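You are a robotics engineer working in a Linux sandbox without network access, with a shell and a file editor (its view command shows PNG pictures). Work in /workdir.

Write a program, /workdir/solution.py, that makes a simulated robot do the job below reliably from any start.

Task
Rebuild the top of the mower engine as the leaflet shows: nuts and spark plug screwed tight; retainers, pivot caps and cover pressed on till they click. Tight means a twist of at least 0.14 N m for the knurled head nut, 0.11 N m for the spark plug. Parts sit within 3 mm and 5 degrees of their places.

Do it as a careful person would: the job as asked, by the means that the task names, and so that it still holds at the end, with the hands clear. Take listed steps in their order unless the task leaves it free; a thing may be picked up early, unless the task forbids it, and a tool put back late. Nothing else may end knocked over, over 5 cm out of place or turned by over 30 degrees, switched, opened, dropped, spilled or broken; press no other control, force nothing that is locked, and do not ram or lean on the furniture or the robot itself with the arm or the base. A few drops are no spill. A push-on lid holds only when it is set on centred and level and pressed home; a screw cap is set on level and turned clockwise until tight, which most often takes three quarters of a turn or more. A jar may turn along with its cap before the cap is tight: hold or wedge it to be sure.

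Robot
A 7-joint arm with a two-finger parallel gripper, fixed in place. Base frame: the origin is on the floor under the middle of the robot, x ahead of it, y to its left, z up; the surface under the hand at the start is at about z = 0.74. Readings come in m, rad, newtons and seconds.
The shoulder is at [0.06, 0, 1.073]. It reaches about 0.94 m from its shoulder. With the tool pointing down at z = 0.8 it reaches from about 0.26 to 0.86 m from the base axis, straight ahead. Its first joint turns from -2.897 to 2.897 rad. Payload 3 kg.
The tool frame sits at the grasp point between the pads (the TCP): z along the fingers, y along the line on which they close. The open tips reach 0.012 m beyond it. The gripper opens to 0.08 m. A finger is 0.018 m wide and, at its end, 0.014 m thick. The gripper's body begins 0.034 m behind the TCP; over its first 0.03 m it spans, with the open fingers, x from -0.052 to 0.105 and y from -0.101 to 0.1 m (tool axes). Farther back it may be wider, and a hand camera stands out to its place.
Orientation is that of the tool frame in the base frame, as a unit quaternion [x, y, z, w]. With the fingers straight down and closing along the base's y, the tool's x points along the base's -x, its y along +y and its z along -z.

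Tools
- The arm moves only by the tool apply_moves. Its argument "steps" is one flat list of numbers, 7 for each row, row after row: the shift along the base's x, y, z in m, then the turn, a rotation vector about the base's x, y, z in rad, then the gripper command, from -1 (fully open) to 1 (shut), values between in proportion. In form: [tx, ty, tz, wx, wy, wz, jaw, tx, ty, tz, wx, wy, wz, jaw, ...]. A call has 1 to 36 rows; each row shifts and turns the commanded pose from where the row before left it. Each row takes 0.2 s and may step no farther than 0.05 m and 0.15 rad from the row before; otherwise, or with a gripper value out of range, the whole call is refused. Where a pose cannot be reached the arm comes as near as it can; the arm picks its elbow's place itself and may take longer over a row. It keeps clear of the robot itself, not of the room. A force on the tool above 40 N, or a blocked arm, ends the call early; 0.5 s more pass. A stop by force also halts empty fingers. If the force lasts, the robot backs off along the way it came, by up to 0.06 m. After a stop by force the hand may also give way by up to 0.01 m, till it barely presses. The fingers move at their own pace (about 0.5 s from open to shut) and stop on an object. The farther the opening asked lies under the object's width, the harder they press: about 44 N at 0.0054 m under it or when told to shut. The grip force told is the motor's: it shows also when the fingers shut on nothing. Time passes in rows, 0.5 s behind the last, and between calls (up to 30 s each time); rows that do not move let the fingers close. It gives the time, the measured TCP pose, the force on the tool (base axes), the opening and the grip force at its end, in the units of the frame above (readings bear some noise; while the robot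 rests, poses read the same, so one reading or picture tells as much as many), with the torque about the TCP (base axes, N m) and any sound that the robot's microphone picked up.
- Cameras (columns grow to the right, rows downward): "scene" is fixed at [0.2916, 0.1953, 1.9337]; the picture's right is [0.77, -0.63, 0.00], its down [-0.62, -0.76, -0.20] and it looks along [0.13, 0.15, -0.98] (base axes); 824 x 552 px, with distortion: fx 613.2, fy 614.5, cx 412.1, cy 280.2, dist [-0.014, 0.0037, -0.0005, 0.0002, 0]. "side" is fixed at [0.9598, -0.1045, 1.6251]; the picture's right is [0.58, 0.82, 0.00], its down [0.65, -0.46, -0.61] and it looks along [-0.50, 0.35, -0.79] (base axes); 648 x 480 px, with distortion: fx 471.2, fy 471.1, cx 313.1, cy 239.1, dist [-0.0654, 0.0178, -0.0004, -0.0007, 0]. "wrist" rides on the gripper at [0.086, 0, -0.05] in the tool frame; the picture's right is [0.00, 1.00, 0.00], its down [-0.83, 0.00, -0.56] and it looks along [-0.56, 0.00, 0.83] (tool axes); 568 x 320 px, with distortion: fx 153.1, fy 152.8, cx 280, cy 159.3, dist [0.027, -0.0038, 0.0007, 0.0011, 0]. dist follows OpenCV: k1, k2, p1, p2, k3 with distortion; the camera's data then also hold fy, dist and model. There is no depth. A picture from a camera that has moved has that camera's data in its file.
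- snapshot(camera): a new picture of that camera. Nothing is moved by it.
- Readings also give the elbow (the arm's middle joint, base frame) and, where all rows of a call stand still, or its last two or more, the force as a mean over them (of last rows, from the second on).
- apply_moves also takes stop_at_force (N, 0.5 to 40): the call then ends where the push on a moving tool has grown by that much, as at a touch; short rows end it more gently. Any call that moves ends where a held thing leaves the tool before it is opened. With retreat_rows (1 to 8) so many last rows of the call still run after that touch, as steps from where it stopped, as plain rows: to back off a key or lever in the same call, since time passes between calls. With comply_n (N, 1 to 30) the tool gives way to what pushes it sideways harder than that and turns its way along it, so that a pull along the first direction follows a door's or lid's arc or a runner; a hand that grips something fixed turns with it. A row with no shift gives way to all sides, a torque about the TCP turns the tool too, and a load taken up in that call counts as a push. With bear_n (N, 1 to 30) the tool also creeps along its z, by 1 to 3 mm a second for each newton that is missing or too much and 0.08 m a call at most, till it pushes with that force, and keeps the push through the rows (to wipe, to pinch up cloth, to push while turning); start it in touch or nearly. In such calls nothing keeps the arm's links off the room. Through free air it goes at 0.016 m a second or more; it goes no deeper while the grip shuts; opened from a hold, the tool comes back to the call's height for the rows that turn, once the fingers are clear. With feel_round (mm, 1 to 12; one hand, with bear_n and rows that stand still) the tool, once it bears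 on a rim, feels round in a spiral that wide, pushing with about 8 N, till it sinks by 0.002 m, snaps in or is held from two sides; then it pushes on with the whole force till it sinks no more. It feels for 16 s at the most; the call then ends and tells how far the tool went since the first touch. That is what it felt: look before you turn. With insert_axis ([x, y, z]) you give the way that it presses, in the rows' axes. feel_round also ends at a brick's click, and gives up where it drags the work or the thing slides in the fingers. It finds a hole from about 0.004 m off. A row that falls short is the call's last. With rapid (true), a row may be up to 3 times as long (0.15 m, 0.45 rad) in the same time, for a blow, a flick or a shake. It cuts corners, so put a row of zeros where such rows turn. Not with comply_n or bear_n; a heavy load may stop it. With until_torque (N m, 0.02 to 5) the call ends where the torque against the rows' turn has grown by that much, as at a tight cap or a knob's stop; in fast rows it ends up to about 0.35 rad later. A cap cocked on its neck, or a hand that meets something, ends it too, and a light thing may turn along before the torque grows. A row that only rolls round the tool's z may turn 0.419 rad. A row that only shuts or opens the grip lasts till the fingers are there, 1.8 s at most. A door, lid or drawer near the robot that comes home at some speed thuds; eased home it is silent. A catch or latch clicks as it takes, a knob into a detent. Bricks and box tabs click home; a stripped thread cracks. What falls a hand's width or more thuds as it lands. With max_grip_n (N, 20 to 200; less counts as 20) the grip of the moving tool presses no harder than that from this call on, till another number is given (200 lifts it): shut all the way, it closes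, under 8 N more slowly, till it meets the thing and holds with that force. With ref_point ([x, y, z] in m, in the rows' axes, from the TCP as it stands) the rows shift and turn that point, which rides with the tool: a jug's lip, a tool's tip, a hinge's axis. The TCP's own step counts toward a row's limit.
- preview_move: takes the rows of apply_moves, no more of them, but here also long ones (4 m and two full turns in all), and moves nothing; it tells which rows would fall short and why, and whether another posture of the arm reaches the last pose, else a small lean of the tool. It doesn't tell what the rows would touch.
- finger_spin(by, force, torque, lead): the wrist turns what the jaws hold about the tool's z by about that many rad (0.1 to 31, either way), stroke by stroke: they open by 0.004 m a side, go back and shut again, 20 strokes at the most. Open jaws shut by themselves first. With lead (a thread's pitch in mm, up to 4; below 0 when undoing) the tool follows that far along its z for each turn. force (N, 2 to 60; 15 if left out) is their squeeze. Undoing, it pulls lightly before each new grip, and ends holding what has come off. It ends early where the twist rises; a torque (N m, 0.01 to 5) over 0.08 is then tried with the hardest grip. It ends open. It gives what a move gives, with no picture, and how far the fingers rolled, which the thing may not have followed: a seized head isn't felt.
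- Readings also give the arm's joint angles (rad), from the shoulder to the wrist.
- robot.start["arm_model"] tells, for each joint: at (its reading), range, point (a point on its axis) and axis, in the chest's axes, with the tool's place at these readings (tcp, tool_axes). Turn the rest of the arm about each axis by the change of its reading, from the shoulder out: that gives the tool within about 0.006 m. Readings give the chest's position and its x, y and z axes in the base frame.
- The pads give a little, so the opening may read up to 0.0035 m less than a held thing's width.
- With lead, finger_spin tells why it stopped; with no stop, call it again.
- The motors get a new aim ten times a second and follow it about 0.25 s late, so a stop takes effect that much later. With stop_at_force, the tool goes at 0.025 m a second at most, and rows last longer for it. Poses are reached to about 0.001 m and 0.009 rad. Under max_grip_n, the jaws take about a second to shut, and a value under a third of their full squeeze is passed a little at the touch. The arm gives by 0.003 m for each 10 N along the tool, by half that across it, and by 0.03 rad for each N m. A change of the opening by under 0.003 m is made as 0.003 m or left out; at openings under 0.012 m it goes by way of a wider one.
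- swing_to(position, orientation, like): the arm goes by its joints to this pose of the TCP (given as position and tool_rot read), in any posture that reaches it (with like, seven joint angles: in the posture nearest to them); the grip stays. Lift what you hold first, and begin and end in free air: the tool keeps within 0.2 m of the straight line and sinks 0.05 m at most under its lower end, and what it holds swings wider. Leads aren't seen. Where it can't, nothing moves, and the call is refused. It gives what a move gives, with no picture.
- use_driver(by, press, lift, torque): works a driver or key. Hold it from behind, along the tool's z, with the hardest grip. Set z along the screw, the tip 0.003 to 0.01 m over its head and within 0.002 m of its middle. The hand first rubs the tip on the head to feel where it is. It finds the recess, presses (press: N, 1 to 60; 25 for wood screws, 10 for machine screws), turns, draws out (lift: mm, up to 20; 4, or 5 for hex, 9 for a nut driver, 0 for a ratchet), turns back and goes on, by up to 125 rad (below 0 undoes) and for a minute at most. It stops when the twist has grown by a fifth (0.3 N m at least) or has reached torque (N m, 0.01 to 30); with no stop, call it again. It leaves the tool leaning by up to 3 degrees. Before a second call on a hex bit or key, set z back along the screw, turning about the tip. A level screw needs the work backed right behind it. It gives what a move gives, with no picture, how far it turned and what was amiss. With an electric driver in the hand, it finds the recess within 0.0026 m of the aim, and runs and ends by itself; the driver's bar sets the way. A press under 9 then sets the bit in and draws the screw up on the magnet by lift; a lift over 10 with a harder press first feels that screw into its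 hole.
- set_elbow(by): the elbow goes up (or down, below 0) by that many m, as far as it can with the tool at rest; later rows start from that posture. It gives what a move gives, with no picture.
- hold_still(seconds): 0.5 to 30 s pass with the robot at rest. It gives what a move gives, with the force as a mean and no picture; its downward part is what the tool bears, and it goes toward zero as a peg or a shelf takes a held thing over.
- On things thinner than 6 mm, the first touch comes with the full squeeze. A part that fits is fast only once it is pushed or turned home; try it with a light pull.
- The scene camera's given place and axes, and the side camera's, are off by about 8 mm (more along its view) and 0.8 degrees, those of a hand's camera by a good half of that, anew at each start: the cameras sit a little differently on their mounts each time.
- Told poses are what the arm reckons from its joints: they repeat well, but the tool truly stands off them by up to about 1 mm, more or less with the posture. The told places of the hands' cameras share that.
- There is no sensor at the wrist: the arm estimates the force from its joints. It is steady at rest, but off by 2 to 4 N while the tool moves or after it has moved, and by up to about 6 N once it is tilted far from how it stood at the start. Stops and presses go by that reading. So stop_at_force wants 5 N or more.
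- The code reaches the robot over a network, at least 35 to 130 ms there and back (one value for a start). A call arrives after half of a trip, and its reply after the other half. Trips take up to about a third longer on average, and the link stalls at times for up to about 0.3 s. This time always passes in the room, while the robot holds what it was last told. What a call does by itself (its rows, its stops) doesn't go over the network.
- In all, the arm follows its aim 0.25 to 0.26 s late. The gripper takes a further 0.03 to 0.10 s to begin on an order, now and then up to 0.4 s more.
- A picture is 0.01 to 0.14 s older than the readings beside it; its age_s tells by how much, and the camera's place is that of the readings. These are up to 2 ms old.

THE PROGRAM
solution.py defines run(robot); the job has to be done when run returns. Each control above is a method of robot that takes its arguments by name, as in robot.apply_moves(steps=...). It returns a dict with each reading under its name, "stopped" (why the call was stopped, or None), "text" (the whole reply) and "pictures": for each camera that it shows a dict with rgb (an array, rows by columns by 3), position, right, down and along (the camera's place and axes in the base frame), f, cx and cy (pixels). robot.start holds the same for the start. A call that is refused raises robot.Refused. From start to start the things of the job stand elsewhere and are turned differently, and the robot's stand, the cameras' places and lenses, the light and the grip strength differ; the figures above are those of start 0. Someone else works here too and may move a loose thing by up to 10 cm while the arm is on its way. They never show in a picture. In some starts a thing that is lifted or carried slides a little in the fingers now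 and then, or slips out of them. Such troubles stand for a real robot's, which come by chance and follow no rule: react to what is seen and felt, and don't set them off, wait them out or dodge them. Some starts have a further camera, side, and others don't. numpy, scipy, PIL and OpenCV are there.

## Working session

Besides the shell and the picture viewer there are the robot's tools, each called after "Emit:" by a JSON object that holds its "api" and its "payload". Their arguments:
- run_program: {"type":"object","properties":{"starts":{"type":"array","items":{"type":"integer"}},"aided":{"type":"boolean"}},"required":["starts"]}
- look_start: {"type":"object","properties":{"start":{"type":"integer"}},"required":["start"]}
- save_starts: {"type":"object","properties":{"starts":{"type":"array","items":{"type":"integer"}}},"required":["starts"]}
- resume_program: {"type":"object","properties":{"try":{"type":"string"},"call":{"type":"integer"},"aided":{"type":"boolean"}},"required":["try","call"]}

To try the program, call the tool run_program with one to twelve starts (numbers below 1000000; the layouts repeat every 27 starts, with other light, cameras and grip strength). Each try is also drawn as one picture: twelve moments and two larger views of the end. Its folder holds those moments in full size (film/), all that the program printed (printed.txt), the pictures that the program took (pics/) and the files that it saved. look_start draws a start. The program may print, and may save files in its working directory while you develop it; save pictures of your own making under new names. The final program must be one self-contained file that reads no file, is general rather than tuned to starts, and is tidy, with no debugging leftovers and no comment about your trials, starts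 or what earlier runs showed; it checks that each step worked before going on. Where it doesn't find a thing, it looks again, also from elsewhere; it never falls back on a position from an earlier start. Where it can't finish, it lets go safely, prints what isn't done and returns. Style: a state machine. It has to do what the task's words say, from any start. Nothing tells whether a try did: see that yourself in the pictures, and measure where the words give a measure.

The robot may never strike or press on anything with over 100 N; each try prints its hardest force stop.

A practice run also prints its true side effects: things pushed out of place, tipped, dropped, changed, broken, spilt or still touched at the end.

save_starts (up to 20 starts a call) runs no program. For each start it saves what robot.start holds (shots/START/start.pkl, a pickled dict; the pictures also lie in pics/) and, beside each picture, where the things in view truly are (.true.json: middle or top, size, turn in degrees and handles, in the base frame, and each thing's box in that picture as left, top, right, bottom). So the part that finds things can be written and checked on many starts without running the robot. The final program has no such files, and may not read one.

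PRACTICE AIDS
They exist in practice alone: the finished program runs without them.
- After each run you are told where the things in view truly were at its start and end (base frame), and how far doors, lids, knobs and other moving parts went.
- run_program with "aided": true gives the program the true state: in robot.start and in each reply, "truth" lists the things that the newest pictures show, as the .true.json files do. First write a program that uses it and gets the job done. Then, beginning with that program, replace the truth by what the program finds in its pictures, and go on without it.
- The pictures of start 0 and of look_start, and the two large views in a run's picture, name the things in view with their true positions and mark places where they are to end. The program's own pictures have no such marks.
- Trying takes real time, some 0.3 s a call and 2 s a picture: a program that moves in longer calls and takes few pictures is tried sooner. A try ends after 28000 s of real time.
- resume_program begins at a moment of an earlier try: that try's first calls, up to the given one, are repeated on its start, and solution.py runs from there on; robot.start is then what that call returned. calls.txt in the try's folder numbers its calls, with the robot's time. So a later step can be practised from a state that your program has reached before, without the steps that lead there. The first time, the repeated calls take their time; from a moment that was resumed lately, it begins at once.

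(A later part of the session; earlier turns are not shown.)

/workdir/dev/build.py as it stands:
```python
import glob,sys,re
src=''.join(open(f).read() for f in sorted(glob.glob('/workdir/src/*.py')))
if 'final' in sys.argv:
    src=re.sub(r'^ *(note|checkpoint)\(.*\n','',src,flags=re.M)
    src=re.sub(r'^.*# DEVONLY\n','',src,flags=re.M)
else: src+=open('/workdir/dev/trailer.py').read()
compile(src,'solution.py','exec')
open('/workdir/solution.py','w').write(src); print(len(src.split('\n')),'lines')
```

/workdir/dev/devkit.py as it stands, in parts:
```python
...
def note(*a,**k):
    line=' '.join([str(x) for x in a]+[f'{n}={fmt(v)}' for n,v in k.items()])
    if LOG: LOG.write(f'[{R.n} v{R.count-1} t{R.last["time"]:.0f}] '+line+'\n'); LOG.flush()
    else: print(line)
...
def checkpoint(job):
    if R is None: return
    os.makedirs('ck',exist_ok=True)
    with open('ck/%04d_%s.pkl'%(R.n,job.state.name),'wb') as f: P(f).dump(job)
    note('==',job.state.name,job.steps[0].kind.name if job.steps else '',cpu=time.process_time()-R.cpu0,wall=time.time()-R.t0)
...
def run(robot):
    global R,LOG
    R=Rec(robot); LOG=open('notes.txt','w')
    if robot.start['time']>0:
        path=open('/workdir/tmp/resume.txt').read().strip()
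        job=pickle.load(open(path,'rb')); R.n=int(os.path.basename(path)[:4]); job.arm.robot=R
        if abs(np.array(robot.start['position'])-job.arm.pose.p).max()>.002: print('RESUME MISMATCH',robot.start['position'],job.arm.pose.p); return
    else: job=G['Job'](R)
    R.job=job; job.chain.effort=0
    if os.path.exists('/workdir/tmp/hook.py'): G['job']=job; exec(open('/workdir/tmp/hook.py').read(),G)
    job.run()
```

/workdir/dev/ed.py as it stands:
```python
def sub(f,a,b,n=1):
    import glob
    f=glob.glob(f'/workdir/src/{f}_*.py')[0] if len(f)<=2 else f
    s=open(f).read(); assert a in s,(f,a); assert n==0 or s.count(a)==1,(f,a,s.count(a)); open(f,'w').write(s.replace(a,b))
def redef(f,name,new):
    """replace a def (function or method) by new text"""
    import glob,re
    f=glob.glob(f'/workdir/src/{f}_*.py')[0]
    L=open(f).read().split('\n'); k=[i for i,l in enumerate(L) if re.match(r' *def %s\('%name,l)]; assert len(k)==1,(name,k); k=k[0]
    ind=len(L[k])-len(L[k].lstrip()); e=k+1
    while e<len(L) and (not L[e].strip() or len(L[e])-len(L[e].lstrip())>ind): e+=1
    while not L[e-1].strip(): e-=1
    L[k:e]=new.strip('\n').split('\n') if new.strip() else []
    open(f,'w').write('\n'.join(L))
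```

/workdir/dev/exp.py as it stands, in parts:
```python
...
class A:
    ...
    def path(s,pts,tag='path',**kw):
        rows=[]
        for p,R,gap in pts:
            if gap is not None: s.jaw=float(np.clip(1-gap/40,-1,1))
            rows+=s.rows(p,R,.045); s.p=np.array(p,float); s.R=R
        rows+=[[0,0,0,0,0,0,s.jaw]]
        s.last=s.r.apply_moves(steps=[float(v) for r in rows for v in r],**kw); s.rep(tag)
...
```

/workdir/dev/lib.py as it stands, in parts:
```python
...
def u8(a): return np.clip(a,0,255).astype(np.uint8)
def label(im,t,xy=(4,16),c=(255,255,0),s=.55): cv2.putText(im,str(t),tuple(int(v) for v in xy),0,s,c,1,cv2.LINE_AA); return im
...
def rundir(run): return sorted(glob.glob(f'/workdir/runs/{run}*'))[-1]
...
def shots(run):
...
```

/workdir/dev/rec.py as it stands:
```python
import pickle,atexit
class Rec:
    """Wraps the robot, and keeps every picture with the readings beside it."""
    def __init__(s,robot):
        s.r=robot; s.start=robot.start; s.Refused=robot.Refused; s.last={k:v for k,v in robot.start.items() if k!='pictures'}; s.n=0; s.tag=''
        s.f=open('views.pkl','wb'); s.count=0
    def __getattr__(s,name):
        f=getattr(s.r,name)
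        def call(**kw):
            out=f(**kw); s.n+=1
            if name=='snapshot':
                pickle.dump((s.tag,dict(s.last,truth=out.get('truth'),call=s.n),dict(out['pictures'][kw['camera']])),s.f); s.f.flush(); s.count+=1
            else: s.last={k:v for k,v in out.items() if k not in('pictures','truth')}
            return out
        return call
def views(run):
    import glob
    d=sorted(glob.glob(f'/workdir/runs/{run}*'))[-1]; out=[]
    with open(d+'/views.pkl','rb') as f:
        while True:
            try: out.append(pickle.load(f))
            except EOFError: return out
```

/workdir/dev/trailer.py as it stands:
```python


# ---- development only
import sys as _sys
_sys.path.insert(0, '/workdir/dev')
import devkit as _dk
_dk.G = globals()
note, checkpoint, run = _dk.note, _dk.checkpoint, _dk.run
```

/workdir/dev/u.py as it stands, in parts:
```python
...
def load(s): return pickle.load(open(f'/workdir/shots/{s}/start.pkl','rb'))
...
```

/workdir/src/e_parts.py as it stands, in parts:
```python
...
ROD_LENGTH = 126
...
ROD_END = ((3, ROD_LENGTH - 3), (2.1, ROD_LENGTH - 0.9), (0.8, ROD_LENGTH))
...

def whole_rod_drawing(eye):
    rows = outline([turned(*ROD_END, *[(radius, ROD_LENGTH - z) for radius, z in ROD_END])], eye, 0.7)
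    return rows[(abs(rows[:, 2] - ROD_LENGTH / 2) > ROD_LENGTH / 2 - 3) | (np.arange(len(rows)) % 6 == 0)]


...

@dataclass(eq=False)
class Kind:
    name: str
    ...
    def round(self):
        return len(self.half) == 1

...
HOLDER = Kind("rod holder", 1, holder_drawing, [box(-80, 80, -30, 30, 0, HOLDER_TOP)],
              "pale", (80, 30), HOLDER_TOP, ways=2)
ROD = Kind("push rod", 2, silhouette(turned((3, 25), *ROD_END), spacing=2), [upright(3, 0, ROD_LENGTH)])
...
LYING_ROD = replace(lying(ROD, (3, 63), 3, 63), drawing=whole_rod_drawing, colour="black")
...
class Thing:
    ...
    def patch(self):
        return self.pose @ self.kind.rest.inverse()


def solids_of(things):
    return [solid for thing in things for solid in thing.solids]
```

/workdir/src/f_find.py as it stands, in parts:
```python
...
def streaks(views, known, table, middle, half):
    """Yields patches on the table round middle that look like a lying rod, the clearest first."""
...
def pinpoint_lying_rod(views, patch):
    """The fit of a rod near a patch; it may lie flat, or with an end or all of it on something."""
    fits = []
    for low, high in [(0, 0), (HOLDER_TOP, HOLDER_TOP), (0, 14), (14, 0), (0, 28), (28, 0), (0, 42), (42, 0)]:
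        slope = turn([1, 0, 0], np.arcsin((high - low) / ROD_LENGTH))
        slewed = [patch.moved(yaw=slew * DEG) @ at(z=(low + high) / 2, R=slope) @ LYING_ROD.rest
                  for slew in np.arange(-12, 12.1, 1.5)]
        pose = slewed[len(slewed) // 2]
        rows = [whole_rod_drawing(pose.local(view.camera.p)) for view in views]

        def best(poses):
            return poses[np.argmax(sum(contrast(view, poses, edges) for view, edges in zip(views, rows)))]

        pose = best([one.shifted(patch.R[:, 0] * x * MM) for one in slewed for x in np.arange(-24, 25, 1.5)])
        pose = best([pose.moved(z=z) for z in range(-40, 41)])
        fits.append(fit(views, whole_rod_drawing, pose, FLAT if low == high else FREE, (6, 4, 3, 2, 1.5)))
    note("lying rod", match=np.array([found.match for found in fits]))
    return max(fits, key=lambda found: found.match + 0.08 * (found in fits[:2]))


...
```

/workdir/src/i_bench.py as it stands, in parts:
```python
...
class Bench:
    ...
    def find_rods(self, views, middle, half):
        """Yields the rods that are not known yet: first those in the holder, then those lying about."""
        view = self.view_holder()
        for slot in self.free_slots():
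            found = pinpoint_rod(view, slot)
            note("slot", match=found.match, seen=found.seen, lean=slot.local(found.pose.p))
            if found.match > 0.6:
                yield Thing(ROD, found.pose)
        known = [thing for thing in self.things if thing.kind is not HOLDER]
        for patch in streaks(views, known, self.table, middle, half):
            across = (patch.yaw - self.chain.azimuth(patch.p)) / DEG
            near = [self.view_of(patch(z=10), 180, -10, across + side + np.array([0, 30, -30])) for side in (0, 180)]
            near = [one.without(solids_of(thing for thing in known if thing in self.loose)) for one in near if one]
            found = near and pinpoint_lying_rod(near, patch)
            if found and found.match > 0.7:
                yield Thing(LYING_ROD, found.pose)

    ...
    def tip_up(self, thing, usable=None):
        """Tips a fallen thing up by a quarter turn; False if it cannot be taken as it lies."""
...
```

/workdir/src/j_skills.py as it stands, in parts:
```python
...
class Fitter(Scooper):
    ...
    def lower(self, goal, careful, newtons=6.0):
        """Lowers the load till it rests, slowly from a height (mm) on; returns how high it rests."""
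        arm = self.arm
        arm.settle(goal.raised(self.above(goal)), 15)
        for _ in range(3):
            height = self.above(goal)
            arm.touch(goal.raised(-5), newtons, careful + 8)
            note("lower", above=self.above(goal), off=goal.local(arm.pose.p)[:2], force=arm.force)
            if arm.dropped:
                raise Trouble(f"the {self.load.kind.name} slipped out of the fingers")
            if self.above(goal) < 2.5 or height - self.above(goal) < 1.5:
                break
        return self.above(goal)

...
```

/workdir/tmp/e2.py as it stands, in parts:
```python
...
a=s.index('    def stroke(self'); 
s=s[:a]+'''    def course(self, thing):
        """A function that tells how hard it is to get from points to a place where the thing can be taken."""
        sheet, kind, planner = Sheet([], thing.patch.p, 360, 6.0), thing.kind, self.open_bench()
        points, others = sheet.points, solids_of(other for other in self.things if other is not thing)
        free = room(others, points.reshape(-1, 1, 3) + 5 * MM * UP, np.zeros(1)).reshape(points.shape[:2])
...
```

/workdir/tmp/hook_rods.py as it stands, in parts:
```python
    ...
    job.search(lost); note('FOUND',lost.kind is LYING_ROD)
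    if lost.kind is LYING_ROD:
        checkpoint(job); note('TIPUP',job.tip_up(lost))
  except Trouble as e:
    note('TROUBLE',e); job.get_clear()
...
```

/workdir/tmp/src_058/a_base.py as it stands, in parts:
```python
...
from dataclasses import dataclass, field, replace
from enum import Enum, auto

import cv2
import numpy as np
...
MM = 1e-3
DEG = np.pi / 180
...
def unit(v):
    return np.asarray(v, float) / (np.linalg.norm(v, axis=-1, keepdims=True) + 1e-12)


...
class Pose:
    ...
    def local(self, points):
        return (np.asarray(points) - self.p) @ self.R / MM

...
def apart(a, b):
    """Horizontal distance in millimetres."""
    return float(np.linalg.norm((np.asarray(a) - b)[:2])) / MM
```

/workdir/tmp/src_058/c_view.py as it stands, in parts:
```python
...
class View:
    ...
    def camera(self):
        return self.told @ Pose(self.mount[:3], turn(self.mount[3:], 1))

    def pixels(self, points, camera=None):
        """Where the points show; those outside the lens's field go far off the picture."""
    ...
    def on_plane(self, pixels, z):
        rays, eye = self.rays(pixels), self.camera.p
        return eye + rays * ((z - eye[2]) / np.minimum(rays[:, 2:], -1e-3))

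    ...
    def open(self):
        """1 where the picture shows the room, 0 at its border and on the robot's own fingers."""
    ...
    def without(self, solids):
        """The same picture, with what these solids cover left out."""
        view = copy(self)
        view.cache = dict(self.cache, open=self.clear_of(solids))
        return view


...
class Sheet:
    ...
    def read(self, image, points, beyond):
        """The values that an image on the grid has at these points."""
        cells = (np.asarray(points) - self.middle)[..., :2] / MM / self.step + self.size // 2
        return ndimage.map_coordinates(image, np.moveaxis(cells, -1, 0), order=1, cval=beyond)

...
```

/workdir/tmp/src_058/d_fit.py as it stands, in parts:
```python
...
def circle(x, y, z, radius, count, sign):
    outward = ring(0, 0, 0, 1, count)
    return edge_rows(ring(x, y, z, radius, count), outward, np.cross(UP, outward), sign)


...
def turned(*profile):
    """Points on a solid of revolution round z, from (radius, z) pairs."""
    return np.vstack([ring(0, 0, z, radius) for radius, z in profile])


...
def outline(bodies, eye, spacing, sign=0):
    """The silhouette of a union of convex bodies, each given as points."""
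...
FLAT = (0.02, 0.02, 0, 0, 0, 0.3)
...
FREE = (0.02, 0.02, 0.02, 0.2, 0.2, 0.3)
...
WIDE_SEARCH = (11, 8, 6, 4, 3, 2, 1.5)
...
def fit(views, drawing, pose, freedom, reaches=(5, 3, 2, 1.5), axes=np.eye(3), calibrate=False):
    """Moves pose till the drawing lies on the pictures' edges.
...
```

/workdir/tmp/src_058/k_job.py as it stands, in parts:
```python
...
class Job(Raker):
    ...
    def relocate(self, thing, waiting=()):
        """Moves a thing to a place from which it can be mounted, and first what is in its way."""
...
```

```bash
cd /workdir; cat > tmp/m9.py <<'EOF'
import sys; sys.path.insert(0,'/workdir/dev')
import lib
from lib import *
np.set_printoptions(precision=2,suppress=True,linewidth=200)
def strip(v,pose):
    c=pose(z=63); eye=v.camera.p; ax=pose.R[:,2]; ay=unit(np.cross(ax,c-eye))
    U,W=np.meshgrid(np.arange(-75,75,.25)*MM,np.arange(-10,10,.25)*MM)
    im=u8(cv2.remap(v.rgb,v.pixels(c+U[...,None]*ax+W[...,None]*ay).astype(np.float32),None,cv2.INTER_CUBIC))
    for u in range(-63,64,9):
        for w in (-3,3): cv2.circle(im,(int((u+75)*4),int((w+10)*4)),1,(0,255,0),-1)
    return im
cases=[(0,18,[19]),(0,23,[24]),(3,21,[22,24,26,28]),(10,24,[25]),(14,19,[20,22,24,26]),(14,31,[32]),(14,38,[39,41]),(19,21,[22])]
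orig=lib.whole_rod_drawing
def signed(eye):
    r=orig(eye); r[:,9]=1; return r
ims=[]
lib.note=lambda *a,**k: None
for s,iv,near in cases:
    S=shots(f'058_start{s}'); v=S[iv]
    cks=sorted(glob.glob(rundir(f'058_start{s}')+'/ck/*')); ck=[c for c in cks if int(os.path.basename(c)[:4])<=v.call][-1]; job=pickle.load(open(ck,'rb'))
    known=[t for t in job.things if t.kind is not HOLDER and t.kind is not LYING_ROD and (t.kind is not ROD or t.pose.p[2]>job.level+2*MM)]
    for i in near:
        vs=[S[i].without(solids_of(t for t in known if t in job.loose)),S[i+1].without(solids_of(t for t in known if t in job.loose))]
        # the patch that the views aim at
        aim=vs[0].on_plane([vs[0].centre],job.level+10*MM)[0]
        ps=list(streaks([v],known,job.table,aim,120)); p=min(ps,key=lambda p:apart(p.p,aim))
        out=[]
        for d in (orig,signed):
            lib.whole_rod_drawing=d
            f=pinpoint_lying_rod(vs,p); th=Thing(LYING_ROD,f.pose)
            out.append(f"{f.match:.2f} seen {f.seen:.2f} at {job.deck.local(f.pose(z=63)).round()} tilt {th.patch.tilt/DEG:.0f}")
        print(s,i,'%.0f'%apart(p.p,aim),out)
        ims.append(label(np.hstack([strip(x,f.pose) for x in vs]),f'{s} {i} {f.match:.2f}'))
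cv2.imwrite('/workdir/tmp/a.png',np.vstack(ims)[...,::-1])
EOF
time python tmp/m9.py
```

```text
0 19 42 ['0.72 seen 0.84 at [ 278.  139. -133.] tilt 0', '0.94 seen 0.85 at [ 278.  140. -133.] tilt 0']
0 24 4 ['0.79 seen 1.00 at [ 302.  -47. -157.] tilt 3', '0.90 seen 1.00 at [ 303.  -48. -157.] tilt 0']
3 22 11 ['0.66 seen 1.00 at [ 282.  -17. -144.] tilt 13', '0.77 seen 1.00 at [ 282.  -17. -144.] tilt 17']
3 24 125 ['0.19 seen 0.68 at [ 656.  -93. -157.] tilt 0', '0.27 seen 0.59 at [ 656. -116. -133.] tilt 0']
3 26 121 ['0.13 seen 0.72 at [ 664.  101. -133.] tilt 0', '0.18 seen 0.46 at [ 672.  110. -133.] tilt 0']
3 28 4 ['0.26 seen 0.61 at [ 240.  127. -133.] tilt 0', '0.29 seen 0.68 at [ 249.   74. -127.] tilt 6']
10 25 8 ['0.74 seen 0.94 at [ 273.   52. -133.] tilt 0', '0.88 seen 0.94 at [ 273.   52. -133.] tilt 0']
14 20 131 ['0.21 seen 0.78 at [ 689.  111. -157.] tilt 0', '0.30 seen 0.45 at [ 654.  143. -137.] tilt 1']
14 22 12 ['0.66 seen 0.86 at [ 324.   15. -133.] tilt 0', '0.47 seen 0.85 at [ 322.   16. -138.] tilt 3']
14 24 133 ['0.21 seen 1.00 at [ 663.   83. -157.] tilt 0', '0.17 seen 1.00 at [ 673.   91. -133.] tilt 0']
14 26 10 ['0.49 seen 0.89 at [ 307.   23. -133.] tilt 0', '0.51 seen 0.95 at [ 316.   59. -133.] tilt 0']
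14 32 24 ['0.71 seen 1.00 at [ 364.  123. -157.] tilt 0', '0.63 seen 1.00 at [ 364.  123. -157.] tilt 0']
14 39 120 ['0.24 seen 1.00 at [ 700. -106. -156.] tilt 5', '0.11 seen 0.92 at [ 672.  -77. -133.] tilt 0']
14 41 19 ['0.70 seen 1.00 at [ 317.   22. -133.] tilt 0', '0.72 seen 1.00 at [ 317.   22. -133.] tilt 0']
19 22 4 ['0.73 seen 1.00 at [ 285.   43. -157.] tilt 0', '0.88 seen 1.00 at [ 285.   43. -157.] tilt 0']
real	0m26.883s
user	0m26.824s
sys	0m0.180s
```

View /workdir/tmp/a.png

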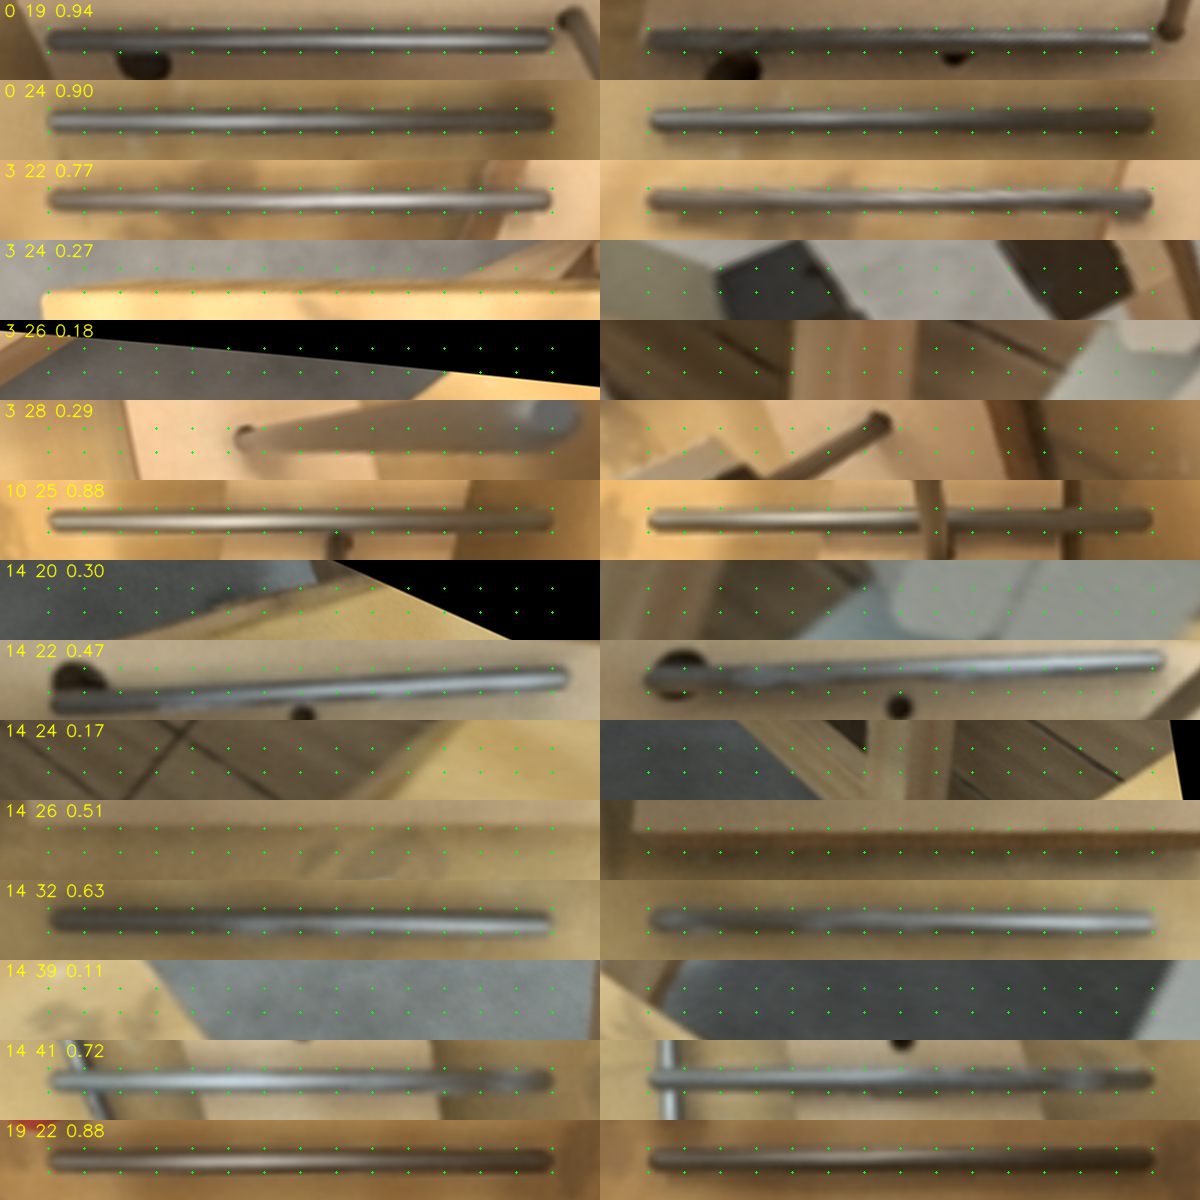

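```bash
cd /workdir; cat > tmp/e8.py <<'EOF'
import sys; sys.path.insert(0,'/workdir/dev')
from ed import *
sub('e','''def whole_rod_drawing(eye):
    rows = outline([turned(*ROD_END, *[(radius, ROD_LENGTH - z) for radius, z in ROD_END])], eye, 0.7)''','''def whole_rod_drawing(eye, sign=0):
    rows = outline([turned(*ROD_END, *[(radius, ROD_LENGTH - z) for radius, z in ROD_END])], eye, 0.7, sign)''')
sub('f','''        fits.append(fit(views, whole_rod_drawing, pose, FLAT if low == high else FREE, (6, 4, 3, 2, 1.5)))
''','''        fits += [fit(views, partial(whole_rod_drawing, sign=sign), pose, FLAT if low == high else FREE, WIDE_SEARCH[2:])
                 for sign in (0, 1)]
''')
sub('f','''found.match + 0.08 * (found in fits[:2]))''','''found.match + 0.08 * (found in fits[:4]))''')
sub('a','''from enum import Enum, auto
''','''from enum import Enum, auto
from functools import partial
''')
sub('d','''@dataclass
class Fit:''','''@dataclass(eq=False)
class Fit:''')
sub('i','''            if found and found.match > 0.7:
                yield Thing(LYING_ROD''','''            if found and found.match > 0.6:
                yield Thing(LYING_ROD''')
EOF
python tmp/e8.py; sed -i 's/for d in (orig,signed):/for d in (orig,):/' tmp/m9.py; python tmp/m9.py; sed -i 's/^cv2.imwrite.*$//' tmp/m7.py; python tmp/m7.py; python dev/build.py
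```

```text
0 19 42 ['0.94 seen 0.85 at [ 278.  140. -133.] tilt 0']
0 24 4 ['0.89 seen 1.00 at [ 303.  -48. -157.] tilt 0']
3 22 11 ['0.75 seen 1.00 at [ 282.  -17. -144.] tilt 12']
3 24 125 ['0.19 seen 0.68 at [ 656.  -93. -157.] tilt 0']
3 26 121 ['0.31 seen 0.51 at [ 650.  120. -123.] tilt 11']
3 28 4 ['0.26 seen 0.61 at [ 240.  127. -133.] tilt 0']
10 25 8 ['0.88 seen 0.94 at [ 273.   52. -133.] tilt 0']
14 20 131 ['0.21 seen 0.78 at [ 689.  111. -157.] tilt 0']
14 22 12 ['0.73 seen 0.85 at [ 324.   15. -133.] tilt 0']
14 24 133 ['0.21 seen 1.00 at [ 663.   83. -157.] tilt 0']
14 26 10 ['0.49 seen 0.89 at [ 307.   23. -133.] tilt 0']
14 32 24 ['0.71 seen 1.00 at [ 364.  123. -157.] tilt 0']
14 39 120 ['0.24 seen 1.00 at [ 700. -106. -156.] tilt 5']
14 41 19 ['0.70 seen 1.00 at [ 317.   22. -133.] tilt 0']
19 22 4 ['0.88 seen 1.00 at [ 285.   43. -157.] tilt 0']
058_start0 [[215.4, 143.2, -133.0], [340.9, 133.6, -138.3]] [-28.98 -99.   -35.28 -99.   -23.34  -5.18 -16.1  -99.   -34.81 -99.   -33.84 -99.  ] [True, True, True, True, True, True] holder r 0.80
058_start0 [[299.5, -110.3, -155.7], [304.6, 15.6, -158.1]] [-99.    18.03 -99.    19.51 -99.    20.28 -99.   -99.   -99.    17.34 -99.    16.38] [True, True, True, True, True, True] holder r 0.80
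058_start10 [[269.7, -11.3, -132.7], [276.9, 114.5, -132.8]] [-17.99 -11.78 -99.    -0.4  -99.     9.4  -10.79 -17.03 -19.24 -13.34 -99.    -3.58] [True, True, True, True, True, True] holder r 0.72
058_start14 [[319.9, 168.2, -157.0], [408.4, 78.5, -157.0]] [ 11.35 -99.    11.43 -99.    10.84 -99.     6.21 -99.     6.22 -99.     6.25 -99.  ] [True, True, True, True, True, True] holder r 0.68
058_start19 [[275.9, -19.5, -157.0], [295.0, 105.0, -157.0]] [-14.84  -5.97 -19.66  -7.66 -18.45  -7.95 -14.06   6.71 -15.28   4.42 -19.61   2.48] [True, True, True, True, True, True] holder r 0.75
[  1.15  -4.96 125.94] [ 0.09  0.02 -1.  ] [-21.12   0.   122.3 ] [ 0.17  0.   -0.98] 1
None Step(kind=Kind(name='push rod', count=2, drawing=<function silhouette.<locals>.<lambda> at 0x7f6a98db8860>, boxes=[((0, 0, 0), (0, 0, 126), 3)], colour='', half=(), level=8.0, rest=<lib.Pose object at 0x7f6a9971ebe0>, ways=1, righted=None), place=(0, 0, 0), turns=(0, 10, 20, 30, 40, 50, 60, 70, 80, 90, 100, 110, 120, 130, 140, 150, 160, 170, 180, 190, 200, 210, 220, 230, 240, 250, 260, 270, 280, 290, 300, 310, 320, 330, 340, 350), lift=45, opening=16, sweep=0.0, frame=<lib.Pose object at 0x7f6a989c6330>)
2817 lines
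```

```bash
cd /workdir; python - <<'EOF'
s=open('tmp/hook_rods.py').read()
s=s.replace("""    if lost.kind is LYING_ROD:
        checkpoint(job); note('TIPUP',job.tip_up(lost))
""","""    for _ in range(3):
      for t in [t for t in job.loose if t.kind is LYING_ROD][:1]:
        checkpoint(job); ok=job.tip_up(t); note('TIPUP',ok)
        if not ok: job.relocate(t)
""")
open('tmp/hook_rods.py','w').write(s); open('tmp/hook.py','w').write(s)
EOF
python dev/build.py
```

```text
2817 lines
```

Emit:
{"api": "run_program", "payload": {"starts": [0,3,10,11,12,14,19,5], "aided": true}}

```text
start 0: the program ran to its end; ended at 369 s after 173 calls; force stops 0; side effects: none; picture: runs/059_start0/film.png
truly, at the start (base frame, m): copper head gasket middle [0.352, 0.639, 0.755], turned -45.0 degrees; cylinder head middle [0.282, 0.479, 0.78], turned 61.0 degrees; push rod middle [0.792, 0.309, 0.808], turned -55.0 degrees; valve spring middle [0.792, 0.112, 0.75], turned -63.0 degrees; rocker arm middle [0.493, 0.662, 0.745], turned -95.0 degrees; push rod middle [0.821, 0.265, 0.808], turned -55.0 degrees; valve spring middle [0.622, 0.263, 0.75], turned -72.0 degrees; rocker arm middle [0.112, 0.561, 0.745], turned -97.0 degrees; knurled head nut middle [0.645, 0.06, 0.749], turned 83.0 degrees; knurled head nut middle [0.571, 0.204, 0.749], turned 74.0 degrees; knurled head nut middle [0.703, 0.12, 0.749], turned -41.0 degrees; knurled head nut middle [0.389, 0.279, 0.749], turned 146.0 degrees; spark plug middle [0.472, 0.281, 0.75], turned -160.0 degrees; spring retainer middle [0.594, 0.497, 0.744], turned -80.0 degrees; spring retainer middle [0.773, 0.195, 0.744], turned 91.0 degrees; red pivot cap middle [0.69, 0.368, 0.748], turned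 101.0 degrees
truly, at the end (base frame, m): copper head gasket middle [0.352, 0.639, 0.755], turned -45.0 degrees; cylinder head middle [0.282, 0.479, 0.78], turned 61.0 degrees; push rod middle [0.781, 0.318, 0.817], turned -50.0 degrees; valve spring middle [0.792, 0.112, 0.75], turned -63.0 degrees; rocker arm middle [0.493, 0.662, 0.745], turned -95.0 degrees; push rod middle [0.646, 0.21, 0.743], turned -75.0 degrees; valve spring middle [0.622, 0.263, 0.75], turned -72.0 degrees; rocker arm middle [0.112, 0.561, 0.745], turned -97.0 degrees; knurled head nut middle [0.645, 0.06, 0.749], turned 83.0 degrees; knurled head nut middle [0.571, 0.204, 0.749], turned 74.0 degrees; knurled head nut middle [0.703, 0.12, 0.749], turned -41.0 degrees; knurled head nut middle [0.389, 0.279, 0.749], turned 146.0 degrees; spark plug middle [0.472, 0.281, 0.75], turned -160.0 degrees; spring retainer middle [0.594, 0.497, 0.744], turned -80.0 degrees; spring retainer middle [0.773, 0.195, 0.744], turned 91.0 degrees; red pivot cap middle [0.69, 0.368, 0.748], turned 101.0 degrees

start 3: the program ran to its end; ended at 339 s after 183 calls; force stops 0; side effects: none; picture: runs/059_start3/film.png
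truly, at the start (base frame, m): copper head gasket middle [0.325, 0.631, 0.755], turned -38.0 degrees; cylinder head middle [0.169, 0.53, 0.78], turned 110.0 degrees; push rod middle [0.677, 0.316, 0.808], turned -46.0 degrees; valve spring middle [0.6, 0.103, 0.75], turned 57.0 degrees; rocker arm middle [0.244, 0.834, 0.745], turned 172.0 degrees; push rod middle [0.712, 0.277, 0.808], turned -46.0 degrees; valve spring middle [0.673, 0.481, 0.75], turned -108.0 degrees; rocker arm middle [0.407, 0.706, 0.745], turned 1.0 degrees; knurled head nut middle [0.539, 0.266, 0.749], turned -26.0 degrees; knurled head nut middle [0.514, 0.223, 0.749], turned 132.0 degrees; knurled head nut middle [0.703, -0.018, 0.749], turned 86.0 degrees; knurled head nut middle [0.553, 0.21, 0.749], turned 41.0 degrees; spark plug middle [0.45, 0.205, 0.75], turned -124.0 degrees; spring retainer middle [0.557, 0.576, 0.744], turned 118.0 degrees; spring retainer middle [0.755, 0.442, 0.744], turned 97.0 degrees; red pivot cap middle [0.589, 0.148, 0.748], turned 51.0 degrees
truly, at the end (base frame, m): copper head gasket middle [0.325, 0.631, 0.755], turned -38.0 degrees; cylinder head middle [0.169, 0.53, 0.78], turned 110.0 degrees; push rod middle [0.674, 0.314, 0.808], turned -22.0 degrees; valve spring middle [0.6, 0.103, 0.75], turned 57.0 degrees; rocker arm middle [0.244, 0.834, 0.745], turned 172.0 degrees; push rod middle [0.713, 0.283, 0.808], turned 138.0 degrees; valve spring middle [0.673, 0.481, 0.75], turned -108.0 degrees; rocker arm middle [0.407, 0.706, 0.745], turned 1.0 degrees; knurled head nut middle [0.539, 0.266, 0.749], turned -26.0 degrees; knurled head nut middle [0.514, 0.223, 0.749], turned 132.0 degrees; knurled head nut middle [0.703, -0.018, 0.749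], turned 86.0 degrees; knurled head nut middle [0.553, 0.21, 0.749], turned 41.0 degrees; spark plug middle [0.45, 0.205, 0.75], turned -124.0 degrees; spring retainer middle [0.557, 0.576, 0.744], turned 118.0 degrees; spring retainer middle [0.755, 0.442, 0.744], turned 97.0 degrees; red pivot cap middle [0.589, 0.148, 0.748], turned 51.0 degrees

start 10: the program ran to its end; ended at 275 s after 139 calls; force stops 0; side effects: none; picture: runs/059_start10/film.png
truly, at the start (base frame, m): copper head gasket middle [0.556, -0.05, 0.755], turned -103.0 degrees; cylinder head middle [0.307, -0.076, 0.78], turned 99.0 degrees; push rod middle [0.5, -0.568, 0.808], turned -87.0 degrees; valve spring middle [0.314, -0.55, 0.75], turned 172.0 degrees; rocker arm middle [0.512, 0.128, 0.745], turned -49.0 degrees; push rod middle [0.502, -0.62, 0.808], turned -87.0 degrees; valve spring middle [0.436, -0.504, 0.75], turned 170.0 degrees; rocker arm middle [0.286, 0.123, 0.745], turned 109.0 degrees; knurled head nut middle [0.29, -0.431, 0.749], turned -64.0 degrees; knurled head nut middle [0.339, -0.607, 0.749], turned -117.0 degrees; knurled head nut middle [0.598, -0.304, 0.749], turned -92.0 degrees; knurled head nut middle [0.428, -0.649, 0.749], turned 131.0 degrees; spark plug middle [0.585, -0.248, 0.75], turned -81.0 degrees; spring retainer middle [0.337, -0.708, 0.744], turned 5.0 degrees; spring retainer middle [0.265, -0.639, 0.744], turned 127.0 degrees; red pivot cap middle [0.264, -0.278, 0.748], turned -62.0 degrees
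truly, at the end (base frame, m): copper head gasket middle [0.556, -0.05, 0.755], turned -103.0 degrees; cylinder head middle [0.307, -0.076, 0.78], turned 99.0 degrees; push rod middle [0.505, -0.57, 0.808], turned -102.0 degrees; valve spring middle [0.314, -0.55, 0.75], turned 172.0 degrees; rocker arm middle [0.512, 0.128, 0.745], turned -49.0 degrees; push rod middle [0.324, -0.536, 0.743], turned -110.0 degrees; valve spring middle [0.436, -0.504, 0.75], turned 170.0 degrees; rocker arm middle [0.286, 0.123, 0.745], turned 109.0 degrees; knurled head nut middle [0.29, -0.431, 0.749], turned -64.0 degrees; knurled head nut middle [0.339, -0.607, 0.749], turned -117.0 degrees; knurled head nut middle [0.598, -0.304, 0.749], turned -92.0 degrees; knurled head nut middle [0.428, -0.649, 0.749], turned 131.0 degrees; spark plug middle [0.585, -0.248, 0.75], turned -81.0 degrees; spring retainer middle [0.337, -0.708, 0.744], turned 5.0 degrees; spring retainer middle [0.265, -0.639, 0.744], turned 127.0 degrees; red pivot cap middle [0.264, -0.278, 0.748], turned -62.0 degrees

start 11: the program ran to its end; ended at 529 s after 300 calls; force stops 0; side effects: eng rod0 is still touched; picture: runs/059_start11/film.png
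truly, at the start (base frame, m): copper head gasket middle [0.46, 0.616, 0.755], turned -38.0 degrees; cylinder head middle [0.339, 0.491, 0.78], turned -113.0 degrees; push rod middle [0.786, 0.415, 0.808], turned -76.0 degrees; valve spring middle [0.491, 0.318, 0.75], turned -65.0 degrees; rocker arm middle [0.404, 0.718, 0.745], turned 111.0 degrees; push rod middle [0.798, 0.364, 0.808], turned -76.0 degrees; valve spring middle [0.536, 0.237, 0.75], turned 125.0 degrees; rocker arm middle [0.646, 0.537, 0.745], turned 51.0 degrees; knurled head nut middle [0.519, 0.287, 0.749], turned -55.0 degrees; knurled head nut middle [0.644, 0.085, 0.749], turned 49.0 degrees; knurled head nut middle [0.859, 0.284, 0.749], turned 60.0 degrees; knurled head nut middle [0.736, 0.055, 0.749], turned -155.0 degrees; spark plug middle [0.84, 0.102, 0.75], turned 36.0 degrees; spring retainer middle [0.83, 0.243, 0.744], turned 78.0 degrees; spring retainer middle [0.902, 0.141, 0.744], turned 120.0 degrees; red pivot cap middle [0.603, 0.189, 0.748], turned 175.0 degrees
truly, at the end (base frame, m): copper head gasket middle [0.46, 0.616, 0.755], turned -38.0 degrees; cylinder head middle [0.339, 0.491, 0.78], turned -113.0 degrees; push rod middle [0.663, 0.348, 1.127], turned -112.0 degrees; valve spring middle [0.491, 0.318, 0.75], turned -65.0 degrees; rocker arm middle [0.404, 0.718, 0.745], turned 111.0 degrees; push rod middle [0.794, 0.364, 0.808], turned -75.0 degrees; valve spring middle [0.536, 0.237, 0.75], turned 125.0 degrees; rocker arm middle [0.736, 0.354, 0.745], turned 7.0 degrees; knurled head nut middle [0.519, 0.287, 0.749], turned -55.0 degrees; knurled head nut middle [0.644, 0.085, 0.749], turned 49.0 degrees; knurled head nut middle [0.859, 0.284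, 0.749], turned 60.0 degrees; knurled head nut middle [0.736, 0.055, 0.749], turned -155.0 degrees; spark plug middle [0.84, 0.102, 0.75], turned 36.0 degrees; spring retainer middle [0.83, 0.243, 0.744], turned 78.0 degrees; spring retainer middle [0.902, 0.141, 0.744], turned 120.0 degrees; red pivot cap middle [0.603, 0.189, 0.748], turned 175.0 degrees

start 12: the program ran to its end; ended at 249 s after 130 calls; force stops 0; side effects: none; picture: runs/059_start12/film.png
truly, at the start (base frame, m): copper head gasket middle [0.795, 0.164, 0.755], turned -106.0 degrees; cylinder head middle [0.563, 0.13, 0.78], turned -174.0 degrees; push rod middle [0.796, -0.328, 0.808], turned -72.0 degrees; valve spring middle [0.717, -0.484, 0.75], turned -2.0 degrees; rocker arm middle [0.577, 0.451, 0.745], turned -63.0 degrees; push rod middle [0.81, -0.379, 0.808], turned -72.0 degrees; valve spring middle [0.609, -0.214, 0.75], turned -101.0 degrees; rocker arm middle [0.839, 0.291, 0.745], turned 18.0 degrees; knurled head nut middle [0.535, -0.015, 0.749], turned 24.0 degrees; knurled head nut middle [0.697, -0.225, 0.749], turned 153.0 degrees; knurled head nut middle [0.583, -0.354, 0.749], turned -89.0 degrees; knurled head nut middle [0.626, -0.395, 0.749], turned -29.0 degrees; spark plug middle [0.855, -0.354, 0.75], turned -171.0 degrees; spring retainer middle [0.528, -0.092, 0.744], turned -74.0 degrees; spring retainer middle [0.616, -0.512, 0.744], turned -23.0 degrees; red pivot cap middle [0.76, -0.214, 0.748], turned -126.0 degrees
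truly, at the end (base frame, m): copper head gasket middle [0.795, 0.164, 0.755], turned -106.0 degrees; cylinder head middle [0.563, 0.13, 0.78], turned -174.0 degrees; push rod middle [0.792, -0.326, 0.808], turned -87.0 degrees; valve spring middle [0.717, -0.484, 0.75], turned -2.0 degrees; rocker arm middle [0.577, 0.451, 0.745], turned -63.0 degrees; push rod middle [0.81, -0.374, 0.808], turned -73.0 degrees; valve spring middle [0.609, -0.214, 0.75], turned -101.0 degrees; rocker arm middle [0.839, 0.291, 0.745], turned 18.0 degrees; knurled head nut middle [0.535, -0.015, 0.749], turned 24.0 degrees; knurled head nut middle [0.697, -0.225, 0.749], turned 153.0 degrees; knurled head nut middle [0.583, -0.354, 0.749], turned -89.0 degrees; knurled head nut middle [0.626, -0.395, 0.749], turned -29.0 degrees; spark plug middle [0.853, -0.333, 0.75], turned -174.0 degrees; spring retainer middle [0.528, -0.092, 0.744], turned -74.0 degrees; spring retainer middle [0.616, -0.512, 0.744], turned -23.0 degrees; red pivot cap middle [0.76, -0.214, 0.748], turned -126.0 degrees

start 14: the program ran to its end; ended at 283 s after 144 calls; force stops 0; side effects: none; picture: runs/059_start14/film.png
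truly, at the start (base frame, m): copper head gasket middle [0.362, 0.642, 0.755], turned -51.0 degrees; cylinder head middle [0.196, 0.55, 0.78], turned -101.0 degrees; push rod middle [0.698, 0.239, 0.808], turned -52.0 degrees; valve spring middle [0.582, 0.303, 0.75], turned 174.0 degrees; rocker arm middle [0.147, 0.755, 0.745], turned -154.0 degrees; push rod middle [0.729, 0.197, 0.808], turned -52.0 degrees; valve spring middle [0.829, 0.155, 0.75], turned -177.0 degrees; rocker arm middle [0.237, 0.753, 0.745], turned -96.0 degrees; knurled head nut middle [0.547, 0.199, 0.749], turned 156.0 degrees; knurled head nut middle [0.586, 0.093, 0.749], turned 91.0 degrees; knurled head nut middle [0.577, 0.154, 0.749], turned -144.0 degrees; knurled head nut middle [0.591, 0.232, 0.749], turned -25.0 degrees; spark plug middle [0.511, 0.127, 0.75], turned -65.0 degrees; spring retainer middle [0.838, 0.257, 0.744], turned 70.0 degrees; spring retainer middle [0.829, 0.343, 0.744], turned 171.0 degrees; red pivot cap middle [0.361, 0.365, 0.748], turned -65.0 degrees
truly, at the end (base frame, m): copper head gasket middle [0.362, 0.642, 0.755], turned -51.0 degrees; cylinder head middle [0.196, 0.55, 0.78], turned -101.0 degrees; push rod middle [0.692, 0.241, 0.808], turned -38.0 degrees; valve spring middle [0.582, 0.303, 0.75], turned 174.0 degrees; rocker arm middle [0.147, 0.755, 0.745], turned -154.0 degrees; push rod middle [0.753, 0.149, 0.759], turned -94.0 degrees; valve spring middle [0.829, 0.155, 0.75], turned -177.0 degrees; rocker arm middle [0.237, 0.753, 0.745], turned -96.0 degrees; knurled head nut middle [0.547, 0.199, 0.749], turned 156.0 degrees; knurled head nut middle [0.586, 0.093, 0.749], turned 91.0 degrees; knurled head nut middle [0.577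, 0.154, 0.749], turned -144.0 degrees; knurled head nut middle [0.591, 0.232, 0.749], turned -25.0 degrees; spark plug middle [0.511, 0.127, 0.75], turned -65.0 degrees; spring retainer middle [0.838, 0.257, 0.744], turned 70.0 degrees; spring retainer middle [0.829, 0.343, 0.744], turned 171.0 degrees; red pivot cap middle [0.361, 0.365, 0.748], turned -65.0 degrees

start 19: the program ran to its end; ended at 260 s after 140 calls; force stops 0; side effects: none; picture: runs/059_start19/film.png
truly, at the start (base frame, m): copper head gasket middle [0.595, -0.213, 0.755], turned -147.0 degrees; cylinder head middle [0.474, -0.12, 0.78], turned -131.0 degrees; push rod middle [0.309, -0.704, 0.808], turned -136.0 degrees; valve spring middle [0.191, -0.418, 0.75], turned 165.0 degrees; rocker arm middle [0.537, -0.296, 0.745], turned -126.0 degrees; push rod middle [0.27, -0.74, 0.808], turned -136.0 degrees; valve spring middle [0.195, -0.344, 0.75], turned -168.0 degrees; rocker arm middle [0.492, -0.56, 0.745], turned -178.0 degrees; knurled head nut middle [0.276, -0.24, 0.749], turned -124.0 degrees; knurled head nut middle [0.524, -0.472, 0.749], turned -41.0 degrees; knurled head nut middle [0.119, -0.564, 0.749], turned 39.0 degrees; knurled head nut middle [0.137, -0.431, 0.749], turned 41.0 degrees; spark plug middle [0.1, -0.408, 0.75], turned 135.0 degrees; spring retainer middle [0.059, -0.481, 0.744], turned 36.0 degrees; spring retainer middle [0.031, -0.529, 0.744], turned -33.0 degrees; red pivot cap middle [0.156, -0.575, 0.748], turned 135.0 degrees
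truly, at the end (base frame, m): copper head gasket middle [0.595, -0.213, 0.755], turned -147.0 degrees; cylinder head middle [0.474, -0.12, 0.78], turned -131.0 degrees; push rod middle [0.305, -0.705, 0.808], turned -135.0 degrees; valve spring middle [0.191, -0.418, 0.75], turned 165.0 degrees; rocker arm middle [0.537, -0.296, 0.745], turned -126.0 degrees; push rod middle [0.2, -0.735, 0.743], turned 44.0 degrees; valve spring middle [0.195, -0.344, 0.75], turned -168.0 degrees; rocker arm middle [0.492, -0.56, 0.745], turned -178.0 degrees; knurled head nut middle [0.276, -0.24, 0.749], turned -124.0 degrees; knurled head nut middle [0.524, -0.472, 0.749], turned -41.0 degrees; knurled head nut middle [0.119, -0.564, 0.749], turned 39.0 degrees; knurled head nut middle [0.137, -0.431, 0.749], turned 41.0 degrees; spark plug middle [0.1, -0.408, 0.75], turned 135.0 degrees; spring retainer middle [0.059, -0.481, 0.744], turned 36.0 degrees; spring retainer middle [0.031, -0.529, 0.744], turned -33.0 degrees; red pivot cap middle [0.156, -0.575, 0.748], turned 135.0 degrees

start 5: the program ran to its end; ended at 467 s after 222 calls; force stops 0; side effects: none; picture: runs/059_start5/film.png
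truly, at the start (base frame, m): copper head gasket middle [0.745, 0.125, 0.755], turned -90.0 degrees; cylinder head middle [0.587, 0.19, 0.78], turned -56.0 degrees; push rod middle [0.719, -0.414, 0.808], turned -95.0 degrees; valve spring middle [0.552, -0.259, 0.75], turned -64.0 degrees; rocker arm middle [0.577, 0.053, 0.745], turned 72.0 degrees; push rod middle [0.713, -0.466, 0.808], turned -95.0 degrees; valve spring middle [0.505, -0.244, 0.75], turned -97.0 degrees; rocker arm middle [0.556, 0.324, 0.745], turned 80.0 degrees; knurled head nut middle [0.595, -0.253, 0.749], turned 114.0 degrees; knurled head nut middle [0.645, -0.385, 0.749], turned -179.0 degrees; knurled head nut middle [0.531, -0.337, 0.749], turned 115.0 degrees; knurled head nut middle [0.531, -0.55, 0.749], turned 135.0 degrees; spark plug middle [0.59, -0.073, 0.75], turned 178.0 degrees; spring retainer middle [0.628, -0.49, 0.744], turned -158.0 degrees; spring retainer middle [0.807, -0.279, 0.744], turned -19.0 degrees; red pivot cap middle [0.821, -0.207, 0.748], turned -1.0 degrees
truly, at the end (base frame, m): copper head gasket middle [0.745, 0.125, 0.755], turned -90.0 degrees; cylinder head middle [0.587, 0.19, 0.78], turned -56.0 degrees; push rod middle [0.697, -0.48, 0.767], turned -16.0 degrees; valve spring middle [0.552, -0.259, 0.75], turned -64.0 degrees; rocker arm middle [0.577, 0.053, 0.745], turned 72.0 degrees; push rod middle [0.719, -0.42, 0.808], turned 19.0 degrees; valve spring middle [0.505, -0.244, 0.75], turned -97.0 degrees; rocker arm middle [0.556, 0.324, 0.745], turned 80.0 degrees; knurled head nut middle [0.595, -0.253, 0.749], turned 114.0 degrees; knurled head nut middle [0.645, -0.385, 0.749], turned -179.0 degrees; knurled head nut middle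 [0.531, -0.337, 0.749], turned 115.0 degrees; knurled head nut middle [0.531, -0.55, 0.749], turned 135.0 degrees; spark plug middle [0.59, -0.073, 0.75], turned 178.0 degrees; spring retainer middle [0.628, -0.49, 0.744], turned -158.0 degrees; spring retainer middle [0.807, -0.279, 0.744], turned -19.0 degrees; red pivot cap middle [0.821, -0.207, 0.748], turned -1.0 degrees
```

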